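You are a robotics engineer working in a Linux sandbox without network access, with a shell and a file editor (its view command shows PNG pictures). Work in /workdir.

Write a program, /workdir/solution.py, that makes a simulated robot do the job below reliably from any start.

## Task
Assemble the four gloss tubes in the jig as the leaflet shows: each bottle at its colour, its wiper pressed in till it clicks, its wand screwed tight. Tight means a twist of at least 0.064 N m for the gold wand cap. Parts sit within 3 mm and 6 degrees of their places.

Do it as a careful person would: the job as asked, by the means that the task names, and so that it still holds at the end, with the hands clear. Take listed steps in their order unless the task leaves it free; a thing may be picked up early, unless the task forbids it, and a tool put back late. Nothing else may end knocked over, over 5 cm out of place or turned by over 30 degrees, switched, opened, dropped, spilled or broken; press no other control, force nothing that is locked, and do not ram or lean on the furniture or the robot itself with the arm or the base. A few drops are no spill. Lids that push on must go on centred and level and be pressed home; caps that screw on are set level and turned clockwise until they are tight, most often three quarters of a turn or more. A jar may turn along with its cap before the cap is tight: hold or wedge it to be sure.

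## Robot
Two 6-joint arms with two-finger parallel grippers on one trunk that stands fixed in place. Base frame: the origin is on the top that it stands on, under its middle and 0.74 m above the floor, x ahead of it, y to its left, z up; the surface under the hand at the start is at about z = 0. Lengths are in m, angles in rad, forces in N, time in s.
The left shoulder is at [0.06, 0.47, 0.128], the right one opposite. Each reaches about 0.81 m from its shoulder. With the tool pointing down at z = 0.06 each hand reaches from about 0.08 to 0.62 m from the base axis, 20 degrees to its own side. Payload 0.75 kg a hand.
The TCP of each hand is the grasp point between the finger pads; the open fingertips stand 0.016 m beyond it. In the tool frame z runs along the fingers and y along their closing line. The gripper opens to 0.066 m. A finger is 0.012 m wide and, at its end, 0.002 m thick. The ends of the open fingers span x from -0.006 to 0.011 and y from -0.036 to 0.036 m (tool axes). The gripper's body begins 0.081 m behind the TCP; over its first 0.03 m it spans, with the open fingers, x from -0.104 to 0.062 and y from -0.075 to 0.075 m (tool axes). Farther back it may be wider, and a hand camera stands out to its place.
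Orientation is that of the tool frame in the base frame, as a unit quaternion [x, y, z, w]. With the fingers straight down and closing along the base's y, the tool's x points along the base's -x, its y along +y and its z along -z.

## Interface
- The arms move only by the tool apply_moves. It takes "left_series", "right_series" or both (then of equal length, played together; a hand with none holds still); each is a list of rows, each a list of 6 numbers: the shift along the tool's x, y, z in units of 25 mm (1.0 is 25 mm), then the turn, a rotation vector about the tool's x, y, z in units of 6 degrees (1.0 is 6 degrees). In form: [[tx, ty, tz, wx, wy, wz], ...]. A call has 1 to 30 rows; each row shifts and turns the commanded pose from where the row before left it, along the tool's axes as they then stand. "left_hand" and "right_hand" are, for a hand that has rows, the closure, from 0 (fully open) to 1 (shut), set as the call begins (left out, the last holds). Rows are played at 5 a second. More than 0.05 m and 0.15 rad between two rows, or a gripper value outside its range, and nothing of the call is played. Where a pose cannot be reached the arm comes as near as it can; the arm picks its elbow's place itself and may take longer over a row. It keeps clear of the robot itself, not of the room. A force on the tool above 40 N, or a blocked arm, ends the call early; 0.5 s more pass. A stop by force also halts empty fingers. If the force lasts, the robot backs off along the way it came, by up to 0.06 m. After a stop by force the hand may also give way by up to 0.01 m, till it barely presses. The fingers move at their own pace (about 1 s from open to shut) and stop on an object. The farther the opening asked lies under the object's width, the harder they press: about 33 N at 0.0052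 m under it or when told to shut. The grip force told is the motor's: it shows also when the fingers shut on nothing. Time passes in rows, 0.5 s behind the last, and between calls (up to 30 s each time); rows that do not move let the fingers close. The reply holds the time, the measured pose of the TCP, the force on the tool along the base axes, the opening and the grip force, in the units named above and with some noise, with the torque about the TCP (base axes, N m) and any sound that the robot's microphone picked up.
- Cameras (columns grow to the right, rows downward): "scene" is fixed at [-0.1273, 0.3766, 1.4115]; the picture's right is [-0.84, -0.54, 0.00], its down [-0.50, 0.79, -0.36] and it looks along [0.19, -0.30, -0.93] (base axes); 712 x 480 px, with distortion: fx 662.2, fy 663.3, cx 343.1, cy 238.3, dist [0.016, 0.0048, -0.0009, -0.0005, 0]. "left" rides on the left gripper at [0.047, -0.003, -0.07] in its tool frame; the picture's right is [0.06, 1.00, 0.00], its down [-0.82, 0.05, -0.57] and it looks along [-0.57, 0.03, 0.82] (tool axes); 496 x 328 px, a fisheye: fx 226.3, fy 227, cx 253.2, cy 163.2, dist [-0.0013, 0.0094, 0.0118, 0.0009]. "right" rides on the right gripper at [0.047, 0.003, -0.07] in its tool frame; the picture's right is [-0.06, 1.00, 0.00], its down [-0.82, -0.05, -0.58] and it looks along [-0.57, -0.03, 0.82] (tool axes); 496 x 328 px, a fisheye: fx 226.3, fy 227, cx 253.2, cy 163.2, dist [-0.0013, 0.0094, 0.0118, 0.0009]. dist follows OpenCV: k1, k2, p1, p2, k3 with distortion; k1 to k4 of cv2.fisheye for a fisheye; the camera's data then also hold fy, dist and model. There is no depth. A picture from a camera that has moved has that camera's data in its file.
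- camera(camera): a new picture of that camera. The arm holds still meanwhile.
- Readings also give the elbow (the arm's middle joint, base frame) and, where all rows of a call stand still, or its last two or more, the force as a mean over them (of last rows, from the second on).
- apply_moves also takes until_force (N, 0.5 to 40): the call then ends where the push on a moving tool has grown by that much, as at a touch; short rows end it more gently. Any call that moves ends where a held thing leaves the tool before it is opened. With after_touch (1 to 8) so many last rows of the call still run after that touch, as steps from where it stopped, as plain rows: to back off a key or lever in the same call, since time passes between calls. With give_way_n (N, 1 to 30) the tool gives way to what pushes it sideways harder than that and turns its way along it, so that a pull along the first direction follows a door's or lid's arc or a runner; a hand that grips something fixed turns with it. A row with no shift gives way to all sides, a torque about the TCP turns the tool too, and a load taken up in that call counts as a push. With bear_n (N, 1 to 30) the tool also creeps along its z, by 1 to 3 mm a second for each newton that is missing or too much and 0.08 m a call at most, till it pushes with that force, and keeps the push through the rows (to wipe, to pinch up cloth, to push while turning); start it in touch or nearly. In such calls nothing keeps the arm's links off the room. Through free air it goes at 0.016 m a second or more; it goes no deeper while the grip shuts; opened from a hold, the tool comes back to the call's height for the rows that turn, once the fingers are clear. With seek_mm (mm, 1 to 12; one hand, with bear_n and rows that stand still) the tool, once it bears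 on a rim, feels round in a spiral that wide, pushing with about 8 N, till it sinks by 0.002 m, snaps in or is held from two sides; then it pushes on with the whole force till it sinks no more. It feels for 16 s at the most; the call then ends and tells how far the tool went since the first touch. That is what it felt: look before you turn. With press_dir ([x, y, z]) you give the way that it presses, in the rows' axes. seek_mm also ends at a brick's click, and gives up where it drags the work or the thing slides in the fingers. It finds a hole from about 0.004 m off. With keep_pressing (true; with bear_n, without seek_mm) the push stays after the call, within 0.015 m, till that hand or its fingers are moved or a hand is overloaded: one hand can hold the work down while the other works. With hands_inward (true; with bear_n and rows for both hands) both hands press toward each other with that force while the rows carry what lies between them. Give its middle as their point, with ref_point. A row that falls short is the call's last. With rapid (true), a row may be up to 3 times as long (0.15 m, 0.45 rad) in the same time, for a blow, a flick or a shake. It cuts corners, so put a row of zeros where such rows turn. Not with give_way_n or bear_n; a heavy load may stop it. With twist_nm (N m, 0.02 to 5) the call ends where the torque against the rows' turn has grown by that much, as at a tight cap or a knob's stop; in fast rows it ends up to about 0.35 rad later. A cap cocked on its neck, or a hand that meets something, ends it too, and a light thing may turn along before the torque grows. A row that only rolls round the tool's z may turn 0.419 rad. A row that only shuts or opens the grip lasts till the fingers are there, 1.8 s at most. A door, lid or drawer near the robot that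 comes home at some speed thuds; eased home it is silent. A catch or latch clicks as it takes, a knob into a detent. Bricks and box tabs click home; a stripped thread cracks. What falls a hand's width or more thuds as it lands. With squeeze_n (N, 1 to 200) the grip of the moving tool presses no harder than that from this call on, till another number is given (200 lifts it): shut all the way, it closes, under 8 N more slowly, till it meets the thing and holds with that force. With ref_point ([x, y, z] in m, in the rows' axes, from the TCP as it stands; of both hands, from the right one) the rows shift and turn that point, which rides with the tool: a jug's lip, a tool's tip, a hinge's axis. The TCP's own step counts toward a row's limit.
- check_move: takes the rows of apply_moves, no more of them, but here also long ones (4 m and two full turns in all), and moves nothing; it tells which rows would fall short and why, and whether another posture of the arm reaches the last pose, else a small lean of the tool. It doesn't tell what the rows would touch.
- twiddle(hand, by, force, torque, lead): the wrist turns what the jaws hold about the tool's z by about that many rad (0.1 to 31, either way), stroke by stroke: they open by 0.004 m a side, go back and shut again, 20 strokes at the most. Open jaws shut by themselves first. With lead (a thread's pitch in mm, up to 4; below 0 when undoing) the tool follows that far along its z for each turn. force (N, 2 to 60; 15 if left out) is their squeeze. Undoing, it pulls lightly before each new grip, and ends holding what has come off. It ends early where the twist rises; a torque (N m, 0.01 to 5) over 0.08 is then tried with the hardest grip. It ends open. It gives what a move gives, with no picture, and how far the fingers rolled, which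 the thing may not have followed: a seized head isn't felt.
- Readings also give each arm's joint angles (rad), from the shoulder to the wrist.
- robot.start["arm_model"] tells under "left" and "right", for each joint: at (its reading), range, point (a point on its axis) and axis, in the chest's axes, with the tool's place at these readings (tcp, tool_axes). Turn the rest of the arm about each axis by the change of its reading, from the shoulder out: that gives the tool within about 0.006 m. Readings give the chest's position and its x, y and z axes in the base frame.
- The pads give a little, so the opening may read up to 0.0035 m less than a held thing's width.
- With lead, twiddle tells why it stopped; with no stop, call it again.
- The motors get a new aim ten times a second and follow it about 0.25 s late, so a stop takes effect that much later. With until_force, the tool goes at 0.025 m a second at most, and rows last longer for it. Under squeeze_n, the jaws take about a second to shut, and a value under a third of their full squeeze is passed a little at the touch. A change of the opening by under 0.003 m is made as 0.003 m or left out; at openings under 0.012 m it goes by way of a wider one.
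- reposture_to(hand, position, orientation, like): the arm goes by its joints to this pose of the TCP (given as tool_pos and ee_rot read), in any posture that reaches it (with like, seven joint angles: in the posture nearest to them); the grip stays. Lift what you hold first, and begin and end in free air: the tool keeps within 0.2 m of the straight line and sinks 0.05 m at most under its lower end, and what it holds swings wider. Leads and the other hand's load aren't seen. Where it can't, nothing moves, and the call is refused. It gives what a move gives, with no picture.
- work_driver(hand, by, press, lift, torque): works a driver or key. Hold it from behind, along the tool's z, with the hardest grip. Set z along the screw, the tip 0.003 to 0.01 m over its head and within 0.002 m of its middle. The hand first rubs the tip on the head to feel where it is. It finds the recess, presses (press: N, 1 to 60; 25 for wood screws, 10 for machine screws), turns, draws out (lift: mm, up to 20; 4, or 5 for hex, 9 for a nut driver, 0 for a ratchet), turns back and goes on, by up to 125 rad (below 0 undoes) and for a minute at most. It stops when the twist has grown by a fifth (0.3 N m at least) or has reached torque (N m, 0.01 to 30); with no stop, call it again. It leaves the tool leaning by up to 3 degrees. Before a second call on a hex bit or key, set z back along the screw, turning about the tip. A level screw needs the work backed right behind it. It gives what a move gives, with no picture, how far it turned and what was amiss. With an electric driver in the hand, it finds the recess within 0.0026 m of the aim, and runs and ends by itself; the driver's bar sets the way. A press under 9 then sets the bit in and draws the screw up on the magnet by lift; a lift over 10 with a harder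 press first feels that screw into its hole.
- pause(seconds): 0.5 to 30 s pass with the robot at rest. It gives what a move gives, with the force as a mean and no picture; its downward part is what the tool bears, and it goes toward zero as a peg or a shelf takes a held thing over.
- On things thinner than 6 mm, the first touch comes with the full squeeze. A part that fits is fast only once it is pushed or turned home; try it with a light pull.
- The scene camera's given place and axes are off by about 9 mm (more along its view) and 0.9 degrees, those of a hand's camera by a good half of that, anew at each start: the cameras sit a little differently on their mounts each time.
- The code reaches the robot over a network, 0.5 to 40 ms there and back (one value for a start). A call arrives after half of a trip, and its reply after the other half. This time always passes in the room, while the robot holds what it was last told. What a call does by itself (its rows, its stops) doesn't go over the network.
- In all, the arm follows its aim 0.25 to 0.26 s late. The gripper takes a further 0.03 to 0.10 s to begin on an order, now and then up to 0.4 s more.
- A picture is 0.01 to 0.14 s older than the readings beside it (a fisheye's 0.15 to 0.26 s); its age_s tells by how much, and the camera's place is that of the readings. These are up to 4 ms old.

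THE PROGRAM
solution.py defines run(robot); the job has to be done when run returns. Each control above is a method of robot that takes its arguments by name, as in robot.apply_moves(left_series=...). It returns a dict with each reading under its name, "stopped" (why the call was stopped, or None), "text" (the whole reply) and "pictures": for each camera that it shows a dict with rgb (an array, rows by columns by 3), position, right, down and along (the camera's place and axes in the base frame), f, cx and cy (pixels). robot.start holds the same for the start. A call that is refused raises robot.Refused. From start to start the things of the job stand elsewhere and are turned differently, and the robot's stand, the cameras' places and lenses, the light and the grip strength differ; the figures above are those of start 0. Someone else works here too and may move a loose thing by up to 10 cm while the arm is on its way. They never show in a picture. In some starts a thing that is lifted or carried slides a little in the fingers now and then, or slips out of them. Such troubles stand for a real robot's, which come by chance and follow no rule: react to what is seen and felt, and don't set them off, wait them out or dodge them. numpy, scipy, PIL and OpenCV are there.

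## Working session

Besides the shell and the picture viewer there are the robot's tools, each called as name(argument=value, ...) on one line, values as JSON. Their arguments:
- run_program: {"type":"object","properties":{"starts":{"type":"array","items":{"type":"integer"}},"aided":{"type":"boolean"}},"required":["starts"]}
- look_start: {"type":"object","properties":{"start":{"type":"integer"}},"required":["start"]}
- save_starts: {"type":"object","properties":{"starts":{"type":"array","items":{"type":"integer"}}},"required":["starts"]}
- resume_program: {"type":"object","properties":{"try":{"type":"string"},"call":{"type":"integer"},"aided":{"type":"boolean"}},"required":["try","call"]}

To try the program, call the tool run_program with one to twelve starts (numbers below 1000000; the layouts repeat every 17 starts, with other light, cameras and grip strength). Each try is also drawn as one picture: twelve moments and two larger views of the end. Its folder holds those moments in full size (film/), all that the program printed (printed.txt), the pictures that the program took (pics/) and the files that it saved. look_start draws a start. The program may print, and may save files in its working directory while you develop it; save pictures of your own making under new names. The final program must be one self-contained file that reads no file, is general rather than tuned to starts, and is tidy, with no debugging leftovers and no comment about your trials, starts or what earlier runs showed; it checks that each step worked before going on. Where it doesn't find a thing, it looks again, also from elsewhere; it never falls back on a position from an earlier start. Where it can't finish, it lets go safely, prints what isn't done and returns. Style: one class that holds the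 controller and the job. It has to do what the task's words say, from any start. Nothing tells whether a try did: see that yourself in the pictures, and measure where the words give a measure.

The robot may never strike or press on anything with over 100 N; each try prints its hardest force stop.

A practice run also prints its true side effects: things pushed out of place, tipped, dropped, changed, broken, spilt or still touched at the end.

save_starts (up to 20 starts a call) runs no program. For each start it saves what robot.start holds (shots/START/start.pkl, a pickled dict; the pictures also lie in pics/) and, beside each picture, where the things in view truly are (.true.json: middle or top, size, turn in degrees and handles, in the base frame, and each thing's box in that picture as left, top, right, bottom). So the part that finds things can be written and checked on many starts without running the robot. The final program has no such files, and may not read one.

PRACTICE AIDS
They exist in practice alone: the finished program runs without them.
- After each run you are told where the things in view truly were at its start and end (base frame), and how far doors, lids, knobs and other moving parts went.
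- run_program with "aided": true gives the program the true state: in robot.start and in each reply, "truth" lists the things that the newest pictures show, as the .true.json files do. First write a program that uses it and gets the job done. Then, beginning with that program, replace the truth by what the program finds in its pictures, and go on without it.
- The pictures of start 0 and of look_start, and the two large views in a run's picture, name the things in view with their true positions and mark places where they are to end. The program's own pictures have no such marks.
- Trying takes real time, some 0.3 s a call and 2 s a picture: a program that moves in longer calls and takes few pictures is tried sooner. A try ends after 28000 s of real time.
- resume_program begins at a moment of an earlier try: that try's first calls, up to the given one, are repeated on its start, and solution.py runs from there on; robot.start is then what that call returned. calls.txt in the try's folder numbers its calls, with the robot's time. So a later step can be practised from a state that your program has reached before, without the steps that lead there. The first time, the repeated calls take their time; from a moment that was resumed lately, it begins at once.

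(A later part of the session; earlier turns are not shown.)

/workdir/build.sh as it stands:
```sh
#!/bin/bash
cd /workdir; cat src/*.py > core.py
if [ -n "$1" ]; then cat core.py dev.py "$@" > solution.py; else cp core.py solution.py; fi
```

```bash
cd /workdir && cat src/60_seeing.py
```

```text
    # ------------------------------------------------------------ seeing

    def look(self, hand):
        """Takes a picture with a hand's camera, once the hand has come to rest."""
        self.rest()
        view = Record(hand=hand, joints=self.joints(hand), opening=self.opening(hand),
                      lens=self.robot.camera(camera=hand)["pictures"][hand])
        self.develop(view)
        return view

    def develop(self, view):
        arm = self.arms[view.hand]
        view.tool = forward(view.hand, view.joints + arm.offset)
        vars(view).update(picture_of(view.lens, arm.balance), pose=view.tool @ arm.mount)
        view.clear = clear_pixels(view, arm.mount, view.opening)

    def tour(self, hand, stations):
        """Takes pictures from those viewpoints that the hand can get to."""
        self.park(OTHER[hand])
        views = []
        for station in stations:
            goal = self.viewpoint(hand, *station)
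            if goal is not None:
                with contextlib.suppress(Setback):
                    self.travel(hand, goal, None if self.arms[hand].held else FULL_OPENING)
                    views.append(self.look(hand))
        return views

    def survey(self, hand, scatter=0.0):
        """Pictures of a hand's half of the mat."""
        targets = SURVEY * [1, SIDE[hand]] + self.random.uniform(-scatter, scatter, SURVEY.shape)
        return self.tour(hand, [(np.r_[target, 0], 0.29) for target in targets])

    def calibrate(self, scatter):
        """Surveys the mat, and finds from the fingers and the jig where the hands and their cameras truly are."""
        views, mounts = [], {}
        for hand, arm in self.arms.items():
            own = self.survey(hand, scatter)
            if len(own) < 4:
                raise Setback("the %s hand can't get to its viewpoints" % hand)
            mounts[hand] = fit_mount(hand, own)
            arm.mount, arm.balance = mounts[hand].pose, MAT_COLOUR / mat_colour([view.lens for view in own])
            for view in own:
                self.develop(view)
            views += own
        sightings = list(filter(None, (sight_jig(view, [0.27, 0], (0.22, 0.25)) for view in views)))
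        if not sightings:
            raise Setback("the jig is not in sight")
        jig = levelled(max(sightings, key=lambda seen: seen.worth).pose)
        for hand in reversed(SIDE):
            side = SIDE[hand]
            own = self.tour(hand, [(spot(jig, [0, 0.03 * side, 0.034]), reach, slant * DEG, side * bearing * DEG, side * heading * DEG)
                                   for reach, slant, bearing, heading in JIG_VIEWS])
            sightings += filter(None, (sight_jig(view, jig[:3, 3], (0.14, 0.14)) for view in own))
            views += own
        arms, jig, agreeing = adjust(sightings, mounts)
        if min(agreeing.values()) < 4 or sum(agreeing.values()) < 0.7 * len(sightings):
            raise Setback("the pictures of the jig don't agree")
        for hand, arm in self.arms.items():
            arm.offset, arm.mount = arms[hand]
        for view in views:
            self.develop(view)
        self.views, self.jig.pose, self.jig.seen = views, jig, True

    def search(self, views, thing, area):
        """Places where something like a thing shows within an area, the most convincing first."""
        large, places = thing.kind in FURNITURE, []
        furniture = [other for other in self.things if other.seen and other.kind in FURNITURE]
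        others = [(other.pieces, other.pose) for other in furniture]
        levels = [(0, area)]
        for other in [] if large else furniture:
            half = np.abs(other.pose[:2, :2]) @ other.pieces[0].half[:2] + 10 * MM
            corners = np.clip(other.pose[:2, 3] + [-half, half], *area)
            levels += [(level * MM, corners) for level in LEVELS.get(other.kind, ()) if np.ptp(corners, axis=0).min() > 0]
        cell = (6 if large else 2 if thing.kind == "wiper" else 2.5) * MM
        spread = np.array([10, 10, 1, 0.5, 0.5, 5] if large else [4, 4, 2, 5, 5, 10]) * MM_DEG
        for (level, corners), stances in itertools.product(levels, resting(thing.kind)):
            stances = raised(stances, level)
            if min(spot(stances[0], piece.middle)[2] for piece in thing.pieces) < 0:
                continue
            count = 4 if level or thing.kind in COLOURS else 10
            for score, T in sweep(views, TEMPLATES[thing.kind], stances, corners.mean(0), np.ptp(corners, axis=0) / 2, cell, count):
                centre, best = middle(thing.kind, T), best_views(views, thing.pieces, T, others)
                if best and rests_on(centre, level, others):
                    found = best_fit(best, thing.pieces, look_alikes(thing.kind, T), spread, thing.pieces[0].middle,
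                                     reaches=(10, 7, 5, 3, 2) if large else (4, 3, 2), others=others, sway=1)
                    places.append(Record(pose=supported(thing.kind, found.pose, T), worth=found.share ** 2 * np.sqrt(score)))
        return sorted(places, key=lambda found: -found.worth)

    def missing(self, kind):
        return [thing for thing in self.things if thing.kind == kind and not thing.seen]

    def take_stock(self, views, area=AREA):
        """Searches an area for all things whose places aren't known. Gives the spots that would bear a closer look."""
        doubtful = []
        for kind in filter(self.missing, SHAPES):
            least, spots = {"wiper": 0.17, "wand": 0.14}.get(kind, 0.055) * 0.85 ** self.tries, []
            for found in self.search(views, self.missing(kind)[0], area):
                centre = middle(kind, found.pose)
                if (not self.missing(kind) or found.worth < 0.03
                        or any(distance(centre, other.pieces, other.pose) < 3 * MM for other in self.things if other.seen)):
                    continue
                cluttered = norm(self.clutter - centre[:2], axis=1).min(initial=1) < 6 * MM
                if found.worth > (0.3 if cluttered else least):
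                    thing = min(self.missing(kind), key=lambda thing: 1 if thing.pose is None else norm(thing.pose[:3, 3] - centre))
                    thing.pose, thing.seen = found.pose, True
                elif kind not in FURNITURE and not cluttered and all(norm(centre - other) > 0.08 for other in spots):
                    spots.append(centre)
            doubtful += [(kind, centre) for centre in spots[:3]]
        return doubtful

    def note_clutter(self):
        """Once all the job's things are known, whatever else shows on the mat is not to be taken for one of them."""
        if all(thing.seen for thing in self.things) and not len(self.clutter):
            spots = grid(*(np.arange(*ends, 4 * MM) for ends in AREA.T), [4 * MM])
            spots = spots[plan_of(self.views, spots.astype("f4"), ["solid"])["solid"] > 0.6]
            self.clutter = spots[np.min([distance(spots, *thing) for thing in self.known()], 0) > 40 * MM, :2]

    def look_everywhere(self):
        self.views = [view for hand in SIDE for view in self.survey(hand, 0.03)]
        self.hints += self.take_stock(self.views)

    def follow_hints(self):
        """Takes a closer look at the spots where something has gone missing or was seen in doubt."""
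        while self.hints:
            kind, centre = self.hints.pop(0)
            if self.missing(kind):
                hand = min(SIDE, key=lambda hand: norm(centre - SHOULDER[hand]) + 0.3 * bool(self.arms[hand].held))
                bearings = (np.array([0, 120, 240]) + self.random.uniform(0, 120)) * DEG
                views = self.tour(hand, [(centre * [1, 1, 0] + 0.03 * turn(Z, way)[:, 0], 0.22, 14 * DEG, way) for way in bearings])
                self.views = self.views[-33:] + views
                self.take_stock(views, centre[:2] + np.array([[-0.15], [0.15]]))

    def lose(self, thing):
        thing.seen = False
        thing.doubts += 1
        self.hints.append((thing.kind, middle(thing.kind, thing.pose)))
        raise Setback("the %s is not where it was" % NAMES[thing.kind])

    def in_view(self, view, *left_out):
        """What may hide a thing in a view."""
        held = self.arms[view.hand].held
        return self.known(*left_out) + ([(held.pieces, view.tool @ held.grip)] if held else [])

    def see_again(self, view, thing, shifts=(-5 * MM, 0, 5 * MM)):
        """Measures a thing's place anew in a close view. Tells whether it is there."""
        lying = abs(thing.pose[2, 2]) < 0.7
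        spread = np.array([4, 4, 1.2, 2.5, 2.5, 6] if lying else [4, 4, 0.7, 0.5, 0.5, 6]) * MM_DEG
        if norm(view.pose[:3, 3] - thing.pose[:3, 3]) < 0.13:  # from this near, its size tells how far it is
            spread[2] *= 3
        starts = [shift @ T for T in look_alikes(thing.kind, thing.pose) for shift in pose(grid(shifts, shifts, [0]))]
        found = best_fit([view], thing.pieces, starts, spread, thing.pieces[0].middle,
                         reaches=(8, 5, 3, 2, 2), others=self.in_view(view, thing))
        there = found.share > (0.33 if thing.kind in COLOURS else 0.42) * 0.85 ** min(thing.doubts, 2)
        if there:
            thing.pose = found.pose
        return there

    def see_surroundings(self, view, thing):
        """Measures anew the things around a part that is to be taken, so that the fingers can keep clear of them."""
        centre = middle(thing.kind, thing.pose)
        for other in self.things:
            if other.seen and other is not thing and distance(centre, other.pieces, other.pose) < 50 * MM:
                if other.kind in FURNITURE:
                    found = fit([view], other.pieces, other.pose, np.array([4, 4, 0.3, 0.1, 0.1, 1]) * MM_DEG,
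                                pose(centre), (8, 5, 3, 2), self.in_view(view, other))
                    other.pose = found.pose if found.share > 0.4 else other.pose
                else:
                    self.see_again(view, other, (0,))

    def see_in_hand(self, view, proof):
        """Measures how a part sits between the fingers. To believe that it has slid or swung, the fit has to be better by
        a share of its outline, the proof. A wiper in the hand's shadow is too dim to be measured."""
        held = self.arms[view.hand].held
        self.feel_held(view.hand)
        if held.kind == "wiper":
            return
        frame, spread = view.tool @ pose(held.hold.point), np.array([2, 0.7, 2, 1, 2, 1.5]) * MM_DEG
        slides = grid((0, -6, 6), [0], (0, -6, 6), [0], (0, -9, 9, -18, 18, -27, 27), [0]) * MM_DEG
        fits = [fit([view], held.pieces, T, spread, frame, (7, 5, 3, 2, 2)) for T in nudged(view.tool @ held.grip, frame, slides)]
        found = max(fits, key=lambda found: found.shown * (found.share - 1 / 3 + proof * (found is fits[0])))
        if found.share > 0.3:
            held.grip = inv(view.tool) @ fit([view], held.pieces, found.pose, spread, frame, (3, 2)).pose

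    def see_tube(self, view, colour):
        """Measures the jig and one of its tubes in a close view. Gives the pose of that tube's foot."""
        starts = pose(grid((0, -7 * MM, 7 * MM), (0, -7 * MM, 7 * MM), [0])) @ levelled(self.jig.pose)
        found = best_fit([view], self.jig.pieces, starts, np.array([6, 6, 1.5, 0.5, 0.5, 2]) * MM_DEG, POCKETS[colour] + 24 * MM * UP,
                         reaches=(10, 7, 5, 3, 2, 2), others=self.in_view(view, self.jig))
        if found.share < 0.42 * 0.8 ** self.tries:
            self.lose(self.jig)
        self.jig.pose = found.pose
        foot, pieces = self.foot(colour), assembled(parts_of(colour, self.stages[colour]))
        if pieces:
            found = fit([view], pieces, foot, np.array([0.5, 0.5, 0.2, 0.4, 0.4, 1]) * MM_DEG, None, (3, 2, 2), self.in_view(view))
            foot = found.pose
        return foot

    def seated(self, view, colour, foot, stage):
        """Whether the part that a tube gets at a stage shows in its place."""
        kind, height = parts_of(colour, stage)[-1]
        spread = np.array([1, 1, 1.5, 1.5, 1.5, 2]) * MM_DEG
        found = fit([view], SHAPES[kind], raised(foot, height), spread, None, (4, 3, 2), self.in_view(view))
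        return found.share > (0.53 if kind == "wiper" else 0.3)

    def bare(self, view, colour, foot):
        """Whether the coloured rim of a bottle's neck shows all round."""
        rim = place(foot, 7 * MM * yaws(15)[:, :3, 0] + NECK_TOP * UP)
        return np.percentile(sample(view.cues[CUES.index(colour)], project(view, rim)), 25) > 0.3

    def feel_held(self, hand):
        """Makes sure that the fingers still hold their part."""
        arm = self.arms[hand]
        if self.opening(hand) < 0.4 * arm.held.hold.width:
            part, arm.held = arm.held, None
            part.pose = self.tool(hand) @ part.grip
            self.things.append(part)
            self.lose(part)
```

```bash
cd /workdir && cat src/70_job.py
```

```text
    # ------------------------------------------------------------ handling

    def foot(self, colour):
        return self.jig.pose @ pose(POCKETS[colour])

    def set_stage(self, colour, stage):
        self.stages[colour] = stage
        self.jig.pieces = SHAPES["jig"] + [piece for colour, stage in self.stages.items()
                                           for piece in moved(assembled(parts_of(colour, stage)), POCKETS[colour])]

    def go_over(self, hand, T, rise, point=PAD, **options):
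        """Brings the tool exactly over T; straight, unless it has far to turn."""
        T = raised(T, rise)
        if np.abs(self.posture(hand, T) - self.joints(hand)).max() > 0.5:
            self.travel(hand, self.posture(hand, raised(T, max(self.tool(hand)[2, 3] - T[2, 3], 0))))
        if not self.glide(hand, T):
            raise Setback("the %s arm was stopped" % hand)
        self.settle(hand, T, point, **options)

    def rise(self, hand, height):
        """Lifts the tool straight up, as far as the arm reaches."""
        postures = self.posture(hand, raised(self.tool(hand), np.linspace(0, height, int(height / (20 * MM)) + 2)))
        limit = min(joint_room(postures[0]), 0) - 0.08
        return self.follow(hand, [postures[0], *itertools.takewhile(lambda q: joint_room(q) > limit, postures[1:])][1:] or postures[:1],
                           learn=False)

    def take(self, part, grasp):
        """Picks a part up, looking at it twice on the way down."""
        hand, way = grasp.hand, HANDLING[part.kind]
        self.park(OTHER[hand])
        self.travel(hand, grasp.top, grasp.hold.opening)
        view = self.look(hand)
        if not self.see_again(view, part):
            self.lose(part)
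        self.see_surroundings(view, part)
        takes = self.choices(hand, part.kind, part.pose, LIFT, ignore=part, stay=2)
        grasp = self.best_grasp(hand, part.kind, takes, grasp.leaves)
        if np.isinf(grasp.cost):
            raise Setback("there is no room to take the %s" % NAMES[part.kind])
        if abs(grasp.hold.opening - self.opening(hand)) > 3 * MM:
            self.fingers(hand, grasp.hold.opening)
        relative = inv(part.pose) @ grasp.tool
        self.go_over(hand, grasp.tool, way.clear + 3 * MM, slack=(1.5 * MM, 2 * MM))
        if not self.see_again(self.look(hand), part, (-2.5 * MM, 0, 2.5 * MM)):
            self.lose(part)
        tool = part.pose @ relative
        self.go_over(hand, tool, way.clear)
        if not self.glide(hand, tool, learn=False) or self.miss(hand, tool)[2] < -5 * MM:
            raise Setback("the fingers met something beside the %s" % NAMES[part.kind])
        self.settle(hand, tool, slack=(MM, 1.2 * MM), tries=2)
        self.relax(hand)
        self.fingers(hand, 0, squeeze_n=way.squeeze)
        if not -(2.9 + 0.7 * self.tries) * MM < self.opening(hand) - grasp.hold.width < 1.2 * MM:
            self.fingers(hand, grasp.hold.opening)
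            self.lose(part)
        offset = self.miss(hand, tool, grasp.hold.point)[:3] @ tool[:3, :3] * [1, 0, 1]  # the fingers centre it between them
        self.things = [thing for thing in self.things if thing is not part]
        self.arms[hand].held, part.hold, part.grip, part.doubts = part, grasp.hold, pose(offset) @ inv(grasp.hold.tool), 0
        self.rise(hand, LIFT[-1])
        self.feel_held(hand)

    def best_release(self, hand, places, rises, stay=0.1):
        """The best tool pose for leaving the held part in one of some poses, or None."""
        held = self.arms[hand].held
        tools = np.concatenate([T @ yaws(HANDLING[held.kind].step) @ inv(held.grip) for T in places])
        ways = self.approaches(hand, tools, rises, (held.hold.opening, held.hold.width), stay=stay)
        return tools[np.argmin(ways.cost)] if np.isfinite(ways.cost.min()) else None

    def let_go(self, hand, rise):
        arm = self.arms[hand]
        self.relax(hand)
        self.feel_held(hand)
        self.fingers(hand, arm.held.hold.opening)
        part, arm.held = arm.held, None
        self.rise(hand, rise)
        return part

    def put_down(self, hand, places=None):
        """Sets the held part on the bare mat."""
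        held = self.arms[hand].held
        places = places or self.resting_places(held.kind, self.tool(hand)[:3, 3] * [1, 1, 0])
        tool = self.best_release(hand, places, LIFT) if places else None
        if tool is None:
            raise Setback("there is no place to set the %s down" % NAMES[held.kind])
        self.park(OTHER[hand])
        self.travel(hand, self.posture(hand, raised(tool, LIFT[-1])))
        T = tool @ held.grip
        self.see_in_hand(self.look(hand), 0.05)
        tool = T @ inv(held.grip)
        self.go_over(hand, tool, 10 * MM)
        self.glide(hand, raised(tool, -1.5 * MM), step=4 * MM, learn=False)
        self.let_go(hand, LIFT[-1])
        held.pose, held.doubts = T, 0
        self.things.append(held)

    def fetch(self, kind, seat, rises):
        """Gets a part of a kind into a hand so that it can go to its seat, by way of the mat if it must."""
        if not any(thing.kind == kind and thing.seen for thing in self.things):
            self.look_everywhere()
            self.follow_hints()
        parts = [thing for thing in self.things if thing.kind == kind and thing.seen]
        if not parts:
            raise Setback("no %s is in sight" % NAMES[kind])
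        leaves = {hand: self.choices(hand, kind, seat, rises) for hand in SIDE}
        takes = [(part, hand, self.choices(hand, kind, part.pose, LIFT, ignore=part)) for part in parts for hand in SIDE]
        part, grasp = min(((part, self.best_grasp(hand, kind, take, leaves[hand])) for part, hand, take in takes),
                          key=lambda pair: pair[1].cost + pair[0].doubts)
        cost, relay = grasp.cost, None
        for T in self.resting_places(kind, (middle(kind, part.pose) + seat[:3, 3]) * [0.5, 0.5, 0]) if cost > 7 else []:
            halfway = {hand: self.choices(hand, kind, T, LIFT) for hand in SIDE}
            onward = min(self.best_grasp(hand, kind, halfway[hand], leaves[hand]).cost for hand in SIDE)
            for other, hand, take in takes if onward < 5 else []:
                first = self.best_grasp(hand, kind, take, halfway[hand])
                if first.cost + onward < cost + (0 if relay is not None else 3):
                    cost, part, grasp, relay = first.cost + onward, other, first, T
            if relay is not None and cost < 8:
                break
        if np.isinf(cost):
            for part in parts:
                part.seen = False
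            raise Setback("no %s can be taken where it lies" % NAMES[kind])
        self.take(part, grasp)
        if relay is not None:
            self.put_down(grasp.hand, [relay])

    def lower(self, hand, tool, way):
        """Feels the held part down to its seat; where it lands on the rim, it tries a little to each side."""
        tip = spot(self.arms[hand].held.grip, way.foot * UP)
        ahead = unit(tool[:3, 0] * [1, 1, 0])
        for shift in [0 * UP, *(2.5 * MM * turn(Z, np.array([0, 180, 60, 240, 120, 300]) * DEG) @ ahead)]:
            T = pose(shift) @ tool
            self.go_over(hand, T, way.entry + 4 * MM, tip)
            for rise in way.way_in:
                moving = self.glide(hand, raised(T, rise), step=6 * MM, learn=False)
                self.feel_held(hand)
                height = -self.miss(hand, T, tip)[2]
                if not moving or height > rise + 3.5 * MM:
                    break
            if height < way.home:
                return True
            self.rise(hand, way.entry + 5 * MM - height)
        return False

    def insert(self, colour):
        """Takes a tube to its next stage by putting in its bottle, its wiper or its wand."""
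        stage = self.stages[colour] + 1
        kind, height = parts_of(colour, stage)[-1]
        way, seat = HANDLING[kind], raised(self.foot(colour), height)
        rises = np.linspace(way.way_in[-1] + 7 * MM, way.entry + 45 * MM, 5)
        for hand, arm in self.arms.items():
            if arm.held and (arm.held.kind != kind or arm.held.doubts or self.best_release(hand, [seat], rises) is None):
                self.put_down(hand)
        hand = next((hand for hand, arm in self.arms.items() if arm.held), None)
        if hand is None:
            self.fetch(kind, seat, rises)
            return
        held = self.arms[hand].held
        self.park(OTHER[hand])

        def release(stay):
            tool = self.best_release(hand, [seat], rises, stay)
            if tool is None:
                held.doubts += 1
                raise Setback("the %s has slid in the fingers" % NAMES[kind])
            return tool

        if kind == "wand":  # its white stem doesn't show against the jig
            self.travel(hand, self.before_mat(hand, raised(release(0.1), rises[-1])))
            self.see_in_hand(self.look(hand), 0.05)
        self.travel(hand, self.posture(hand, raised(release(0.1), rises[-1])))
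        for looks in range(4):
            view = self.look(hand)
            self.see_in_hand(view, 0.15)
            seat = self.see_tube(view, colour) @ pose(height * UP)
            tool, tip = release(3), spot(held.grip, way.foot * UP)
            if looks and norm(self.miss(hand, tool, tip)[:2]) < 3 * MM:
                break
            self.go_over(hand, tool, way.entry + 10 * MM, tip, slack=(1.5 * MM, 2 * MM))
        clicks = self.clicks
        if not self.lower(hand, tool, way):
            held.doubts += 1
            raise Setback("the %s doesn't go in" % NAMES[kind])
        self.let_go(hand, way.clear + 20 * MM)
        self.set_stage(colour, WIPER_HOME if kind == "wiper" and self.clicks > clicks else stage)
        self.check_tube(self.look(hand), colour)
        if self.askew[colour]:
            self.straighten(colour)

    def check_tube(self, view, colour):
        """Makes sure that a tube's last part is there. Gives the pose of the tube's foot."""
        foot, stage = self.see_tube(view, colour), self.stages[colour]
        kind, seated = parts_of(colour, stage)[-1][0], self.seated(view, colour, foot, stage)
        self.askew[colour] = kind == "wiper" and not seated and not self.bare(view, colour, foot)
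        if not seated and not self.askew[colour]:
            self.set_stage(colour, {"wiper": BOTTLE_IN, "wand": WIPER_HOME}.get(kind, EMPTY))
            self.things.append(Record(kind=kind, pieces=SHAPES[kind], pose=foot, seen=False, doubts=0))
            self.lose(self.things[-1])
        return foot

    def come_down_on(self, colour, height, point, opening):
        """Brings the better placed hand straight over a tube. Gives it, and its pose with a point of it at that height."""
        def options(foot):
            return foot @ pose(height * UP) @ yaws(15) @ pose(R=TOOL_DOWN) @ pose(-point)

        rises = np.array([4, 10, 40]) * MM
        hand, ways = min(((hand, self.approaches(hand, options(self.foot(colour)), rises, opening)) for hand in SIDE),
                         key=lambda pair: pair[1].cost.min())
        if np.isinf(ways.cost.min()):
            raise Setback("no hand gets straight over the %s tube" % colour)
        i = np.argmin(ways.cost + self.random.uniform(0, self.tries, len(ways.cost)))
        self.park(OTHER[hand])
        self.travel(hand, ways.tops[i], 40 * MM)
        self.go_over(hand, options(self.check_tube(self.look(hand), colour))[i], 20 * MM, point, slack=(1.5 * MM, 2 * MM))
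        return hand, options(self.see_tube(self.look(hand), colour))[i]

    def straighten(self, colour):
        """Centres a wiper that sits askew by closing the fingers lightly on the neck, first one way and then across."""
        hand, tool = self.come_down_on(colour, NECK_TOP - 2 * MM, PAD, 40 * MM)
        across = pose(PAD) @ pose(R=turn(Z, SIDE[hand] * np.sign(self.joints(hand)[5]) * np.pi / 2)) @ pose(-PAD)
        for T in (tool, tool @ across):
            self.go_over(hand, T, 20 * MM)
            self.go_over(hand, T, 0)
            self.fingers(hand, 15 * MM, squeeze_n=8)
            self.fingers(hand, 40 * MM)
            self.rise(hand, 20 * MM)
        self.rise(hand, 20 * MM)
        self.check_tube(self.look(hand), colour)

    def press(self, colour):
        """Pushes a wiper's flange down with both fingertips until it clicks."""
        hand, tool = self.come_down_on(colour, parts_of(colour, WIPER_IN)[-1][1] + WIPER_TOP, PAD, 10 * MM)
        if self.askew[colour] and self.tries < 3:
            self.straighten(colour)
            raise Setback("the %s tube's wiper sat askew" % colour)
        self.fingers(hand, 9.5 * MM)
        self.go_over(hand, tool, 5 * MM)
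        clicks = self.clicks
        for depth in np.array([0, 6, 11, 15, 19, 23, 27, 31]) * MM:
            if not self.glide(hand, raised(tool, -depth), step=1, learn=False) or self.clicks > clicks:
                break
        self.rise(hand, 40 * MM)
        if self.clicks == clicks:
            raise Setback("the %s tube's wiper didn't click" % colour)
        self.set_stage(colour, WIPER_HOME)

    def twist(self, hand):
        """The torque that resists a clockwise turn of the hand."""
        return self.reading[hand + "_moment"][2]

    def screw(self, colour):
        """Turns a wand's cap clockwise, stroke by stroke, until the twist shows that it is tight."""
        opening = 37 * MM
        hand, tool = self.come_down_on(colour, parts_of(colour, WAND_IN)[-1][1] + CAP_TOP - MM, np.zeros(3), opening)
        side = -SIDE[hand]  # the sign with which the last joint turns clockwise
        rolls = np.arange(-2.8, 2.81, 0.1) - side * self.posture(hand, tool)[5]
        free = self.clearance(hand, self.posture(hand, tool @ pose(R=turn(Z, rolls))), opening) > MM
        first, last = rolls[~free & (rolls < 0)].max(initial=rolls[0] - 0.1) + 0.1, rolls[~free & (rolls > 0)].min(initial=rolls[-1] + 0.1) - 0.1
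        self.go_over(hand, tool, 0, np.zeros(3))
        start, turned, tight, friction = side * self.joints(hand)[5], 0.0, False, []

        def angle():
            return side * self.joints(hand)[5] - start

        while not tight and turned < 7 * np.pi and last - first > 0.8:
            self.fingers(hand, opening)
            self.roll(hand, first - angle())
            for _ in range(2):
                self.roll(hand, 0.05)
                friction.append(self.twist(hand))
            self.settle(hand, tool @ pose(min(turned / (2 * np.pi), 2) * PITCH * UP, turn(Z, angle())), np.zeros(3), (MM, 1.5 * MM), 3)
            self.fingers(hand, 0, squeeze_n=22 + 4 * self.tries)  # the fingers slip before the thread can strip
            twists = np.zeros(5)
            while not tight and angle() < last - 0.1 and 17 * MM < self.opening(hand) < 24 * MM:
                step = 0.1 if twists[-2:].max() > TIGHT_TWIST else min(last - angle(), 0.33)
                self.roll(hand, step, step * PITCH / (2 * np.pi))
                turned += step
                twists = np.r_[twists[1:], self.twist(hand) - np.mean(friction)]
                tight = twists.min() > TIGHT_TWIST and twists.mean() > 1.6 * TIGHT_TWIST
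            if not 17 * MM < self.opening(hand) < 24 * MM:
                break
        self.fingers(hand, opening)
        self.rise(hand, 45 * MM)
        if not tight:
            raise Setback("the %s tube's cap didn't come tight" % colour)
        self.set_stage(colour, TIGHT)
        view = self.look(hand)
        if not self.seated(view, colour, self.see_tube(view, colour), TIGHT):
            self.set_stage(colour, WAND_IN)
            raise Setback("the %s tube's cap isn't down" % colour)

    # ------------------------------------------------------------ the whole job

    def prepare(self):
        """Calibrates, and finds the furniture and the parts."""
        for hand in sorted(SIDE, key=lambda hand: -abs(self.tool(hand)[1, 3])):
            self.park(hand)
        self.calibrate(0.03 * bool(self.tries))
        self.hints = self.take_stock(self.views)
        if not all(thing.seen for thing in self.things if thing.kind in FURNITURE):
            self.look_everywhere()
        leaflet = self.things[FURNITURE.index("leaflet")]
        back = leaflet.pose[0, 3] + 0.14 if leaflet.seen else self.jig.pose[0, 3] + 0.4  # the leaflet stands before the wall
        self.fixtures = [*FIXTURES, wall(back / MM)]

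    def advance(self, colour):
        """Works on a tube until it is at its next stage."""
        stage = self.stages[colour]
        self.follow_hints()
        self.note_clutter()
        if not self.jig.seen:
            self.look_everywhere()
        if not self.jig.seen:
            raise Setback("the jig is not in sight")
        if stage in (WIPER_IN, WAND_IN):
            self.empty_hands()
            (self.press if stage == WIPER_IN else self.screw)(colour)
        for _ in range(5):
            if self.stages[colour] == stage:
                self.insert(colour)

    def empty_hands(self):
        for hand, arm in self.arms.items():
            if arm.held:
                self.put_down(hand)

    def recover(self):
        """After a setback: notes what has slipped from the fingers, and lifts the hands away from the work."""
        for hand, arm in self.arms.items():
            if arm.held:
                with contextlib.suppress(Setback):
                    self.feel_held(hand)
            lowest = min(spot(self.tool(hand), PAD)[2], spot(self.tool(hand) @ arm.held.grip, HANDLING[arm.held.kind].foot * UP)[2] if arm.held else 1)
            if lowest < 0.12:
                self.rise(hand, 0.125 - lowest)

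    def attempt(self, step, *arguments):
        """Runs a step, and tells whether it went without a setback."""
        try:
            step(*arguments)
            return True
        except (Setback, self.robot.Refused) as setback:
            print("Setback:", setback)
        with contextlib.suppress(Setback, self.robot.Refused):
            self.recover()
        return False

    def run(self):
        ready, failures = False, collections.Counter()
        while not ready and self.tries < 3:
            ready = self.attempt(self.prepare)
            self.tries += 1
        while ready:
            pending = [(stage, failures[colour, stage] // 3, order, colour) for order, (colour, stage) in enumerate(self.stages.items())
                       if stage < TIGHT and failures[colour, stage] < 7]
            if not pending:
                break
            stage, *_, colour = min(pending)
            self.tries = failures[colour, stage]
            self.attempt(self.advance, colour)
            failures[colour, stage] += self.stages[colour] <= stage
        self.attempt(self.empty_hands)
        for hand in SIDE:
            self.attempt(self.park, hand)
        for colour, stage in self.stages.items():
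            print("The %s tube is %s." % (colour, "finished" if stage == TIGHT else "not finished: " + TO_DO[stage]))


def run(robot):
    GlossTubeJob(robot).run()
```

```bash
cd /workdir && cat dev.py j0.py j1.py lg.sh rp.py ed.py
```

```text
# ---- development harness (not part of the final program)
import pickle, time, traceback, copy, functools
class Recorder:
    def __init__(s,robot):
        s._r=robot; s.start=robot.start; s.Refused=robot.Refused; s.log=[('start',{},s.slim(robot.start),None)]; s.truth=robot.start.get('truth'); s.job=None
        s.snaps=[]; s.t=0; s.depth=0; s.fits=[]; s.t0=time.process_time()
    def slim(s,r):
        r=dict(r); r['pictures']={k:{a:b for a,b in p.items() if a!='rgb'} for k,p in (r.get('pictures') or {}).items()}; return r
    def __getattr__(s,name):
        def call(**kw):
            try: r=getattr(s._r,name)(**kw)
            except s.Refused as e: s.note('# REFUSED',name,str(e)[:200]); raise
            if r.get('truth'): s.truth=r['truth']
            s.log.append((name,kw,s.slim(r),None)); s.t=r.get('t',s.t)
            for p in (r.get('pictures') or {}).values(): p['call']=len(s.log)-1
            if name!='camera':
                extra=[l for l in r['text'].split('\n') if not l.startswith(('t:','left_','right_','chest','stops so')) and 'allow a turn' not in l]
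                if r.get('stopped') or extra: s.note('#',r['stopped'],extra)
            return r
        return call
    def note(s,*a):
        with open('dev.txt','a') as f: print('%4d %4.0f %4.0f'%(len(s.log)-1,s.t,time.process_time()-s.t0),'  '*s.depth,*a,file=f)
import numpy as np
def small_view(v): return Record(hand=v.hand,joints=v.joints,opening=v.opening,lens={a:b for a,b in v.lens.items() if a!='rgb'})
def state_of(job):
    def thing(t): return {k:v for k,v in vars(t).items() if k!='pieces'}
    return copy.deepcopy(dict(arms={h:{**vars(a),'held':thing(a.held) if a.held else None} for h,a in job.arms.items()},things=[thing(t) for t in job.things],
        stages=job.stages,fixtures=job.fixtures[-1].middle[0] if len(job.fixtures)==len(FIXTURES)+1 else None,clutter=job.clutter.astype('f2'),askew=job.askew,views=[small_view(v) for v in job.views],tries=job.tries,hints=job.hints,clicks=job.clicks,
        reading={k:v for k,v in job.reading.items() if k not in('pictures','truth','arm_model')}))
CENTRE={'wiper':.00625,'wand':-.0125,'jig':.017,'rack':.034,'board':.008,'leaflet':.133}
def versus(rec,kind,T):
    "estimate minus truth, mm"
    c=spot(T,[0,0,CENTRE.get(kind,.0365)]); key={'wand':'wand cap','wiper':'wiper','rack':'rack','jig':'jig','board':'board','leaflet':'leaflet'}.get(kind,kind+' gloss')
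    L=[t for t in rec.truth or [] if key in t['name']]
    if not L: return 'at %s'%(c*1e3)
    t=min(L,key=lambda t:norm(t['centre']-c)); s='err %s tilt %.0f/%.0f'%((c-t['centre'])*1e3,np.degrees(np.arccos(np.clip(T[2,2],-1,1))),t['tilt'])
    if kind in COLOURS or kind in FURNITURE: s+=' yaw %.1f'%((np.degrees(np.arctan2(T[1,0],T[0,0]))-t['yaw']+45)%90-45)
    return s
def instrument(job,rec):
    g=globals(); plain=g['fit']
    def fit_(*a,**k): r=plain(*a,**k); rec.fits.append(r); return r
    g['fit']=fit_
    def show(a):
        if isinstance(a,str): return a
        if isinstance(a,Record) and hasattr(a,'kind'): return '%s@%s'%(a.kind,None if a.pose is None else np.round(middle(a.kind,a.pose)*1e3))
        if isinstance(a,Record) and hasattr(a,'hold'):
            return '%s a%.0f h%.0f o%.0f lean%.0f side%.0f c%.1f'%(a.hand,np.degrees(np.arccos(-a.hold.tool[2,2])),spot(a.hold.tool,a.hold.point)[2]*1e3,a.hold.opening*1e3,np.degrees(np.arccos(-a.tool[2,2])),np.degrees(np.arcsin(a.tool[2,1])),a.cost)
        return ''
    def wrap(name,after=None,enter=False,snap=False):
        f=getattr(job,name,None)
        if f is None: return
        def w(*a,**k):
            if enter: rec.note(name,*filter(None,map(show,a)))
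            if snap:
                rec.snaps.append((len(rec.log)-1,name,state_of(job),[small_view(x) if hasattr(x,'lens') else ('thing',[t is x for t in job.things].index(True)) if any(t is x for t in job.things) else x if isinstance(x,(str,int,float,tuple,np.ndarray)) else None for x in a]))
            n=len(rec.fits); rec.depth+=enter
            try: r=f(*a,**k)
            except Setback as e:
                if enter or after: rec.note('!!',name,e,'shares',np.round([100*x.share for x in rec.fits[n:]][-9:]) if after else '')
                raise
            finally: rec.depth-=enter
            if after:
                F=rec.fits[n:]; b=max(F,key=lambda x:x.share) if F else None
                rec.note(name,after(r,*a),'sh %.2f/%d last %.2f/%d n%d'%(b.share,b.shown,F[-1].share,F[-1].shown,len(F)) if F else '')
            if not rec.depth or name in('take_stock',): del rec.fits[:]
            return r
        setattr(job,name,w)
    for n in ('advance',): wrap(n,enter=True,snap=True)
    for n in ('prepare','take','put_down','fetch','press','screw','recover','look_everywhere','lower','straighten'): wrap(n,enter=True)
    H=lambda v:job.arms[v.hand].held
    wrap('calibrate',lambda r,*a:' '.join('%s off %s mount %s'%(h,x.offset*1e3,(x.mount[:3,3]-CAMERA_MOUNT[h][:3,3])*1e3) for h,x in job.arms.items())+' jig '+versus(rec,'jig',job.jig.pose))
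    wrap('take_stock',lambda r,*a:'missing %s hints %s'%([t.kind for t in job.things if not t.seen],[(k,c*1e3) for k,c in r]),snap=True)
    wrap('see_again',lambda r,v,t,*a:'%s %s %s'%(t.kind,r,versus(rec,t.kind,t.pose)),snap=True)
    def in_hand(r,v,*a):
        h=H(v); d=h.grip@h.hold.tool; return '%s slid %s %s | %s w%.1f'%(h.kind,(spot(d,h.hold.point)-h.hold.point)*1e3,np.degrees(rotvec(d[:3,:3])),versus(rec,h.kind,v.tool@h.grip),v.opening*1e3)
    wrap('see_in_hand',in_hand,snap=True)
    wrap('see_tube',lambda r,v,c:'%s %s'%(c,versus(rec,c,r) if job.stages[c] else versus(rec,'jig',job.jig.pose)),snap=True)
    wrap('seated',lambda r,v,c,f,s:'%s %s %s'%(c,s,r),snap=True)
    wrap('settle',lambda r,h,T,p=PAD,*a:'%s'%(job.miss(h,T,p)/MM_DEG))
    wrap('fingers',lambda r,h,o:'%.0f -> %.1f'%(o*1e3,job.opening(h)*1e3))
    wrap('roll',lambda r,h,a,*x:'%.2f %s q6 %.2f twist %.2f'%(a,r,job.joints(h)[5],job.twist(h)))
    glide=job.glide
    def glide_(h,T,*a,**k):
        r=glide(h,T,*a,**k)
        if k.get('learn') is False: rec.note('push',r,job.miss(h,T)[:3]*1e3,'F',np.array(job.reading[h+'_ft_force']))
        return r
    job.glide=glide_
def run(robot):
    np.set_printoptions(precision=1,suppress=True,linewidth=250)
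    rec=Recorder(robot); job=GlossTubeJob(rec); rec.job=job; instrument(job,rec)
    try: main(job,rec)
    except Exception: rec.note(traceback.format_exc()); raise
    finally:
        rec.snaps.append((len(rec.log)-1,'end',state_of(job),[])); rec.note('end')
        pickle.dump(rec.log,open('log.pkl','wb')); pickle.dump(rec.snaps,open('snaps.pkl','wb'))
def main(job,rec): job.run()
def main(job,rec):
    "fault injection"
    rng=np.random.default_rng(int(abs(rec.start['left_tool_pos'][0]*1e4+rec.start['right_tool_pos'][1]*1e6))+SEED)
    plan={k:(int(rng.integers(4)),rng.uniform(0,1)) for k,p in ODDS.items() if rng.uniform()<p}; rec.note('FAULTS',plan)
    def due(key,stage): return key in plan and sum(s>=stage for s in job.stages.values())==plan[key][0]
    play,lower,travel,insert=job.play,job.lower,job.travel,job.insert; state=Record(travelling=False)
    def travel_(*a,**k):
        state.travelling=True
        try: return travel(*a,**k)
        finally: state.travelling=False
    def play_(hand,aims,**o):
        held=job.arms[hand].held
        if held and state.travelling:
            key='bottle' if held.kind in COLOURS else held.kind
            if due(key,{'bottle':1,'wiper':2,'wand':4}[key]):
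                k=int(plan.pop(key)[1]*max(len(aims)-5,0))
                if k: play(hand,aims[:k],**o)
                rec.note('DROP',held.kind,job.tool(hand)[:3,3]*1e3)
                play(hand,aims[k:k+3],**{hand+'_hand':1-(held.hold.width+.012)/FULL_OPENING}); job.fingers(hand,0); return False
        return play(hand,aims,**o)
    def lower_(hand,tool,way):
        if job.arms[hand].held.kind=='wiper' and due('shallow',2):
            u=plan.pop('shallow')[1]; rec.note('SHALLOW',u); T=pose(2.2*MM*turn(Z,u*6.28)[:,0])@tool
            job.go_over(hand,T,way.entry+4*MM); job.glide(hand,raised(T,9*MM),learn=False); return True
        return lower(hand,tool,way)
    def insert_(colour):
        if due('jig',1) and any(a.held for a in job.arms.values()):
            u=plan.pop('jig')[1]; rec.note('JIG MOVED',u); job.jig.pose=pose(.07*turn(Z,u*6.28)[:,0])@job.jig.pose@pose(R=turn(Z,.2))
        return insert(colour)
    job.play,job.lower,job.travel,job.insert=play_,lower_,travel_,insert_
    job.run()
SEED=1; ODDS=dict(bottle=.6,wiper=1,wand=.7,shallow=.8,jig=.3)
#!/bin/bash
# lg.sh run from to
awk -v a=$2 -v b=$3 '$1>=a && $1<=b' runs/$1/dev.txt | grep -v ' settle ' | awk '/ roll /{printf "%s(%s) ", $NF, $5; next}{print}' | sed -E 's/ +/ /g' | cut -c1-${4:-190}
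"offline: rebuild the job at a snapshot of a run"
import pickle,glob,numpy as np,cv2,util,copy
from PIL import Image
from core import *
from vz import draw
np.set_printoptions(precision=2,suppress=True,linewidth=200)
class Dummy:
    class Refused(Exception): pass
class Run:
    def __init__(s,name):
        s.dir=glob.glob('/workdir/runs/%s'%name)[0]; s.log=pickle.load(open(s.dir+'/log.pkl','rb')); s.snaps=pickle.load(open(s.dir+'/snaps.pkl','rb'))
        F=sorted((f for f in glob.glob(s.dir+'/pics/*.png') if '/000_' not in f),key=lambda f:int(f.split('/')[-1].split('_')[0])); C=[i for i,e in enumerate(s.log) if e[0]=='camera']
        assert len(F)==len(C),(len(F),len(C)); s.files=dict(zip(C,F))
    def rgb(s,call): return np.array(Image.open(s.files[call]).convert('RGB'))
    def view(s,job,v):
        v=Record(**vars(v)); v.lens={**v.lens,'rgb':s.rgb(v.lens['call'])}; job.develop(v); return v
    def truth(s,call): return s.log[call][2].get('truth')
    def job(s,st,views=False):
        r=Dummy(); r.start=s.log[0][2]; job=GlossTubeJob(r); st=copy.deepcopy(st); job.reading=st['reading']
        th=lambda d:Record(**d,pieces=SHAPES[d['kind']])
        for h,a in st['arms'].items(): job.arms[h]=Record(**{**a,'held':th(a['held']) if a['held'] else None})
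        job.things=[th(t) for t in st['things']]; job.jig=job.things[0]
        for c,k in st['stages'].items(): job.set_stage(c,k)
        job.fixtures=FIXTURES+(UNSEEN if st.get('unseen',not st.get('fixtures')) else [wall(st['fixtures']*1e3-150)] if st.get('fixtures') else []); job.clutter=st.get('clutter',job.clutter).astype(float); job.tries=st['tries']; job.hints=st['hints']
        job.views=[s.view(job,v) for v in st['views']] if views else []
        return job
    def at(s,call,name,views=False,k=0):
        c,n,st,args=[x for x in s.snaps if x[0]==call and x[1]==name][k]; job=s.job(st,views)
        return job,[s.view(job,a) if hasattr(a,'lens') else job.things[a[1]] if isinstance(a,tuple) and a and isinstance(a[0],str) else a for a in args]
    def calls(s,name): return [x[0] for x in s.snaps if x[1]==name]
def zoom(v,things,point,r=70,z=3):
    u=np.round(project(v,np.asarray(point,float))).astype(int).clip(0,[495,327]); im=np.pad(draw(v,things,z),((r*z,)*2,(r*z,)*2,(0,0))); return im[u[1]*z:(u[1]+2*r)*z,u[0]*z:(u[0]+2*r)*z]
def sub(f,a,b):
    f='/workdir/src/'+{'g':'10_geom','w':'20_world','v':'30_vision','m':'50_motion','s':'60_seeing','j':'70_job'}[f]+'.py'
    t=open(f).read(); assert t.count(a)==1,(f,a,t.count(a)); open(f,'w').write(t.replace(a,b))
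```

```bash
cd /workdir && ./build.sh && for s in 0 3 4 5 8 9 11 12 15 16; do echo "== $s"; grep -E "FAULTS|DROP|SHALLOW|JIG MOVED|!! advance|force|straighten" runs/015_start$s/dev.txt | sed -E 's/ +/ /g' | cut -c1-150 | awk '{k=$0; sub(/^ *[0-9]+ [0-9]+ [0-9]+ /,"",k); if(k!=p) print; p=k}' | head -24; done
```

```text
== 0
 0 0 0 FAULTS {'bottle': (2, 0.3300406698469103), 'wiper': (1, 0.6570371623900029), 'shallow': (2, 0.2529734366381109)}
 178 245 73 DROP red [264.6 350.2 164.5]
 180 247 73 !! advance the left arm was stopped on its way shares 
 337 413 94 DROP wiper [ 256.7 -128.7 143.5]
 339 416 94 !! advance the right arm was stopped on its way shares 
 394 487 110 SHALLOW 0.2529734366381109
 542 669 144 !! advance the wand is not where it was shares 
== 3
 0 0 0 FAULTS {'bottle': (2, 0.8064845739927499), 'wiper': (1, 0.7455353432611954), 'shallow': (0, 0.4265719883200334)}
 206 286 79 DROP red [332.9 303.4 171.1]
 208 288 79 !! advance the left arm was stopped on its way shares 
 303 394 98 SHALLOW 0.4265719883200334
 312 401 99 straighten purple
 367 463 106 DROP wiper [167.3 -48.5 108.1]
 369 466 106 !! advance the left arm was stopped on its way shares 
 494 615 135 straighten purple
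 530 651 139 !! advance the purple tube's wiper sat askew shares 
 536 658 141 straighten purple
 568 693 144 !! advance the purple tube's wiper sat askew shares 
 577 701 146 straighten purple
 605 733 149 !! advance the purple tube's wiper sat askew shares 
 665 800 158 # stopped in row 1 (right hand): the force on the tool passed its limit at 43 N (the readings are from after the stop); the commanded pos
 666 802 158 !! advance the purple tube's wiper didn't click shares 
 686 823 160 # stopped in row 1 (right hand): the force on the tool passed its limit at 41 N (the readings are from after the stop); the commanded pos
 687 824 160 !! advance the purple tube's wiper didn't click shares 
 706 842 162 # stopped in row 1 (right hand): the force on the tool passed its limit at 43 N (the readings are from after the stop); the commanded pos
 707 844 162 !! advance the purple tube's wiper didn't click shares 
 727 862 164 # stopped in row 1 (right hand): the force on the tool passed its limit at 44 N (the readings are from after the stop); the commanded pos
 728 864 164 !! advance the purple tube's wiper didn't click shares 
== 4
 0 0 0 FAULTS {'bottle': (3, 0.11553113922687896), 'wiper': (2, 0.23299685087226607), 'wand': (0, 0.8941444023870686), 'shallow': (1, 0.58749490171911
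 230 289 78 !! advance the red bottle doesn't go in shares 
 287 347 85 DROP pink [351.1 215. 149.2]
 289 349 85 !! advance the left arm was stopped on its way shares 
 391 475 103 SHALLOW 0.5874949017191125
 398 481 104 straighten orange
 447 540 111 DROP wiper [ 152.1 -309.8 173. ]
 449 542 111 !! advance the right arm was stopped on its way shares 
 464 564 116 !! advance the wiper is not where it was shares 
 580 717 151 straighten red
 652 806 192 !! advance no wiper can be taken where it lies shares 
 975 1375 412 straighten orange
1012 1412 415 !! advance the orange tube's wiper sat askew shares 
1022 1421 417 straighten orange
1057 1457 420 !! advance the orange tube's wiper sat askew shares 
1063 1467 423 straighten orange
1091 1499 427 !! advance the orange tube's wiper sat askew shares 
1108 1517 429 # stopped in row 1 (left hand): the force on the tool passed its limit at 44 N (the readings are from after the stop); the commanded pos
1109 1518 429 !! advance the red tube's wiper didn't click shares 
1116 1525 432 straighten red
1142 1556 435 !! advance the red tube's wiper sat askew shares 
1148 1563 438 straighten red
1173 1594 441 !! advance the red tube's wiper sat askew shares 
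1192 1613 443 # stopped in row 1 (left hand): the force on the tool passed its limit at 44 N (the readings are from after the stop); the commanded pos
== 5
 0 0 0 FAULTS {'wiper': (1, 0.14770062737941092), 'wand': (2, 0.5936929729167263), 'shallow': (1, 0.6896880152665398)}
 301 367 93 DROP wiper [ 168.6 -295.9 113.5]
 303 370 93 !! advance the right arm was stopped on its way shares 
 332 406 105 SHALLOW 0.6896880152665398
 341 414 105 straighten orange
 556 668 155 !! advance the wand is not where it was shares 
 670 836 203 DROP wand [ 348.7 -173. 119.5]
 672 838 203 !! advance the right arm was stopped on its way shares 
== 8
 0 0 0 FAULTS {'bottle': (0, 0.14799730830277824), 'wiper': (3, 0.19670698125454789), 'wand': (3, 0.41959554570523305), 'shallow': (0, 0.6453335555258
 107 168 64 DROP purple [307.5 328. 167.5]
 109 170 64 !! advance the left arm was stopped on its way shares 
 270 338 89 SHALLOW 0.6453335555258383
 279 345 90 straighten purple
 381 466 110 DROP wiper [ 200.6 -245.8 116.3]
 383 469 110 !! advance the right arm was stopped on its way shares 
 485 597 140 straighten purple
 510 625 143 !! advance the purple tube's wiper sat askew shares 
 652 802 183 !! advance the fingers met something beside the wand shares 
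 658 815 188 # stopped in row 4 (right hand): the force on the tool passed its limit at 50 N (the readings are from after the stop); the commanded pos
 658 815 188 !! advance the right arm was stopped shares 
 751 965 248 DROP wand [ 326.7 -280.7 118.2]
 753 967 248 !! advance the right arm was stopped on its way shares 
== 9
 0 0 0 FAULTS {'wiper': (0, 0.45813637039611343), 'wand': (0, 0.3938035233915389), 'shallow': (2, 0.825047524396064), 'jig': (0, 0.49415895210844474)}
 111 173 68 JIG MOVED 0.49415895210844474
 114 177 69 !! advance the jig is not where it was shares 
 251 339 94 DROP wiper [ 65.1 -172.6 190.2]
 253 342 94 !! advance the right arm was stopped on its way shares 
 351 480 131 SHALLOW 0.825047524396064
 358 486 132 straighten red
 488 660 165 DROP wand [249.2 -62.1 114.3]
 490 662 165 !! advance the left arm was stopped on its way shares 
 553 751 188 !! advance the wand has slid in the fingers shares 
 705 944 230 !! advance the wand doesn't go in shares 
== 11
 0 0 0 FAULTS {'wiper': (2, 0.6008227931062297)}
 140 205 71 !! advance the orange bottle is not where it was shares 
 320 413 108 DROP wiper [129.8 -98.6 162.4]
 322 416 108 !! advance the right arm was stopped on its way shares 
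 363 465 134 !! advance no wiper can be taken where it lies shares 
 708 1048 333 !! advance the wand is not where it was shares 
== 12
 0 0 0 FAULTS {'wiper': (0, 0.09669588074638469), 'shallow': (2, 0.2531345211429522)}
 251 313 85 DROP wiper [ 235.2 -255.3 112.9]
 253 316 85 !! advance the right arm was stopped on its way shares 
 347 424 111 SHALLOW 0.2531345211429522
 354 430 111 straighten red
 486 582 130 !! advance the red tube's wiper sat askew shares 
 665 853 226 # stopped in row 4 (right hand): the force on the tool passed its limit at 55 N (the readings are from after the stop); the commanded pos
 665 853 226 !! advance the right arm was stopped shares 
== 15
 0 0 0 FAULTS {'wiper': (0, 0.2268933780414959), 'wand': (2, 0.7628743414360561), 'shallow': (0, 0.9877052180028255), 'jig': (2, 0.9956771175744027)}
 171 237 75 JIG MOVED 0.9956771175744027
 174 240 76 !! advance the jig is not where it was shares 
 252 331 90 DROP wiper [ 150.4 -172. 103.8]
 254 334 90 !! advance the right arm was stopped on its way shares 
 286 373 100 SHALLOW 0.9877052180028255
 294 380 101 straighten purple
 315 405 104 !! straighten the wiper is not where it was shares 
 315 405 104 !! advance the wiper is not where it was shares 
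 487 626 156 !! advance no wiper is in sight shares 
 550 731 188 !! advance the wiper is not where it was shares 
 638 861 222 !! advance no wiper is in sight shares 
 780 1079 284 !! advance there is no room to take the wiper shares 
 781 1082 294 !! advance no wiper can be taken where it lies shares 
 836 1172 315 !! advance there is no room to take the wiper shares 
 973 1351 354 DROP wand [252.6 -92.5 221.1]
 975 1354 354 !! advance the right arm was stopped on its way shares 
== 16
 0 0 0 FAULTS {'bottle': (1, 0.4611641585551123), 'wiper': (2, 0.09041516879471834), 'wand': (0, 0.7090845138656767)}
 139 204 70 DROP orange [122.1 150.4 148.4]
 141 206 70 !! advance the left arm was stopped on its way shares 
 153 223 71 !! advance the orange bottle is not where it was shares 
 225 304 82 !! advance the red bottle is not where it was shares 
 283 371 92 !! advance no red bottle can be taken where it lies shares 
 348 457 99 !! advance the red bottle has slid in the fingers shares 
 349 459 99 !! advance there is no place to set the red bottle down shares 
```

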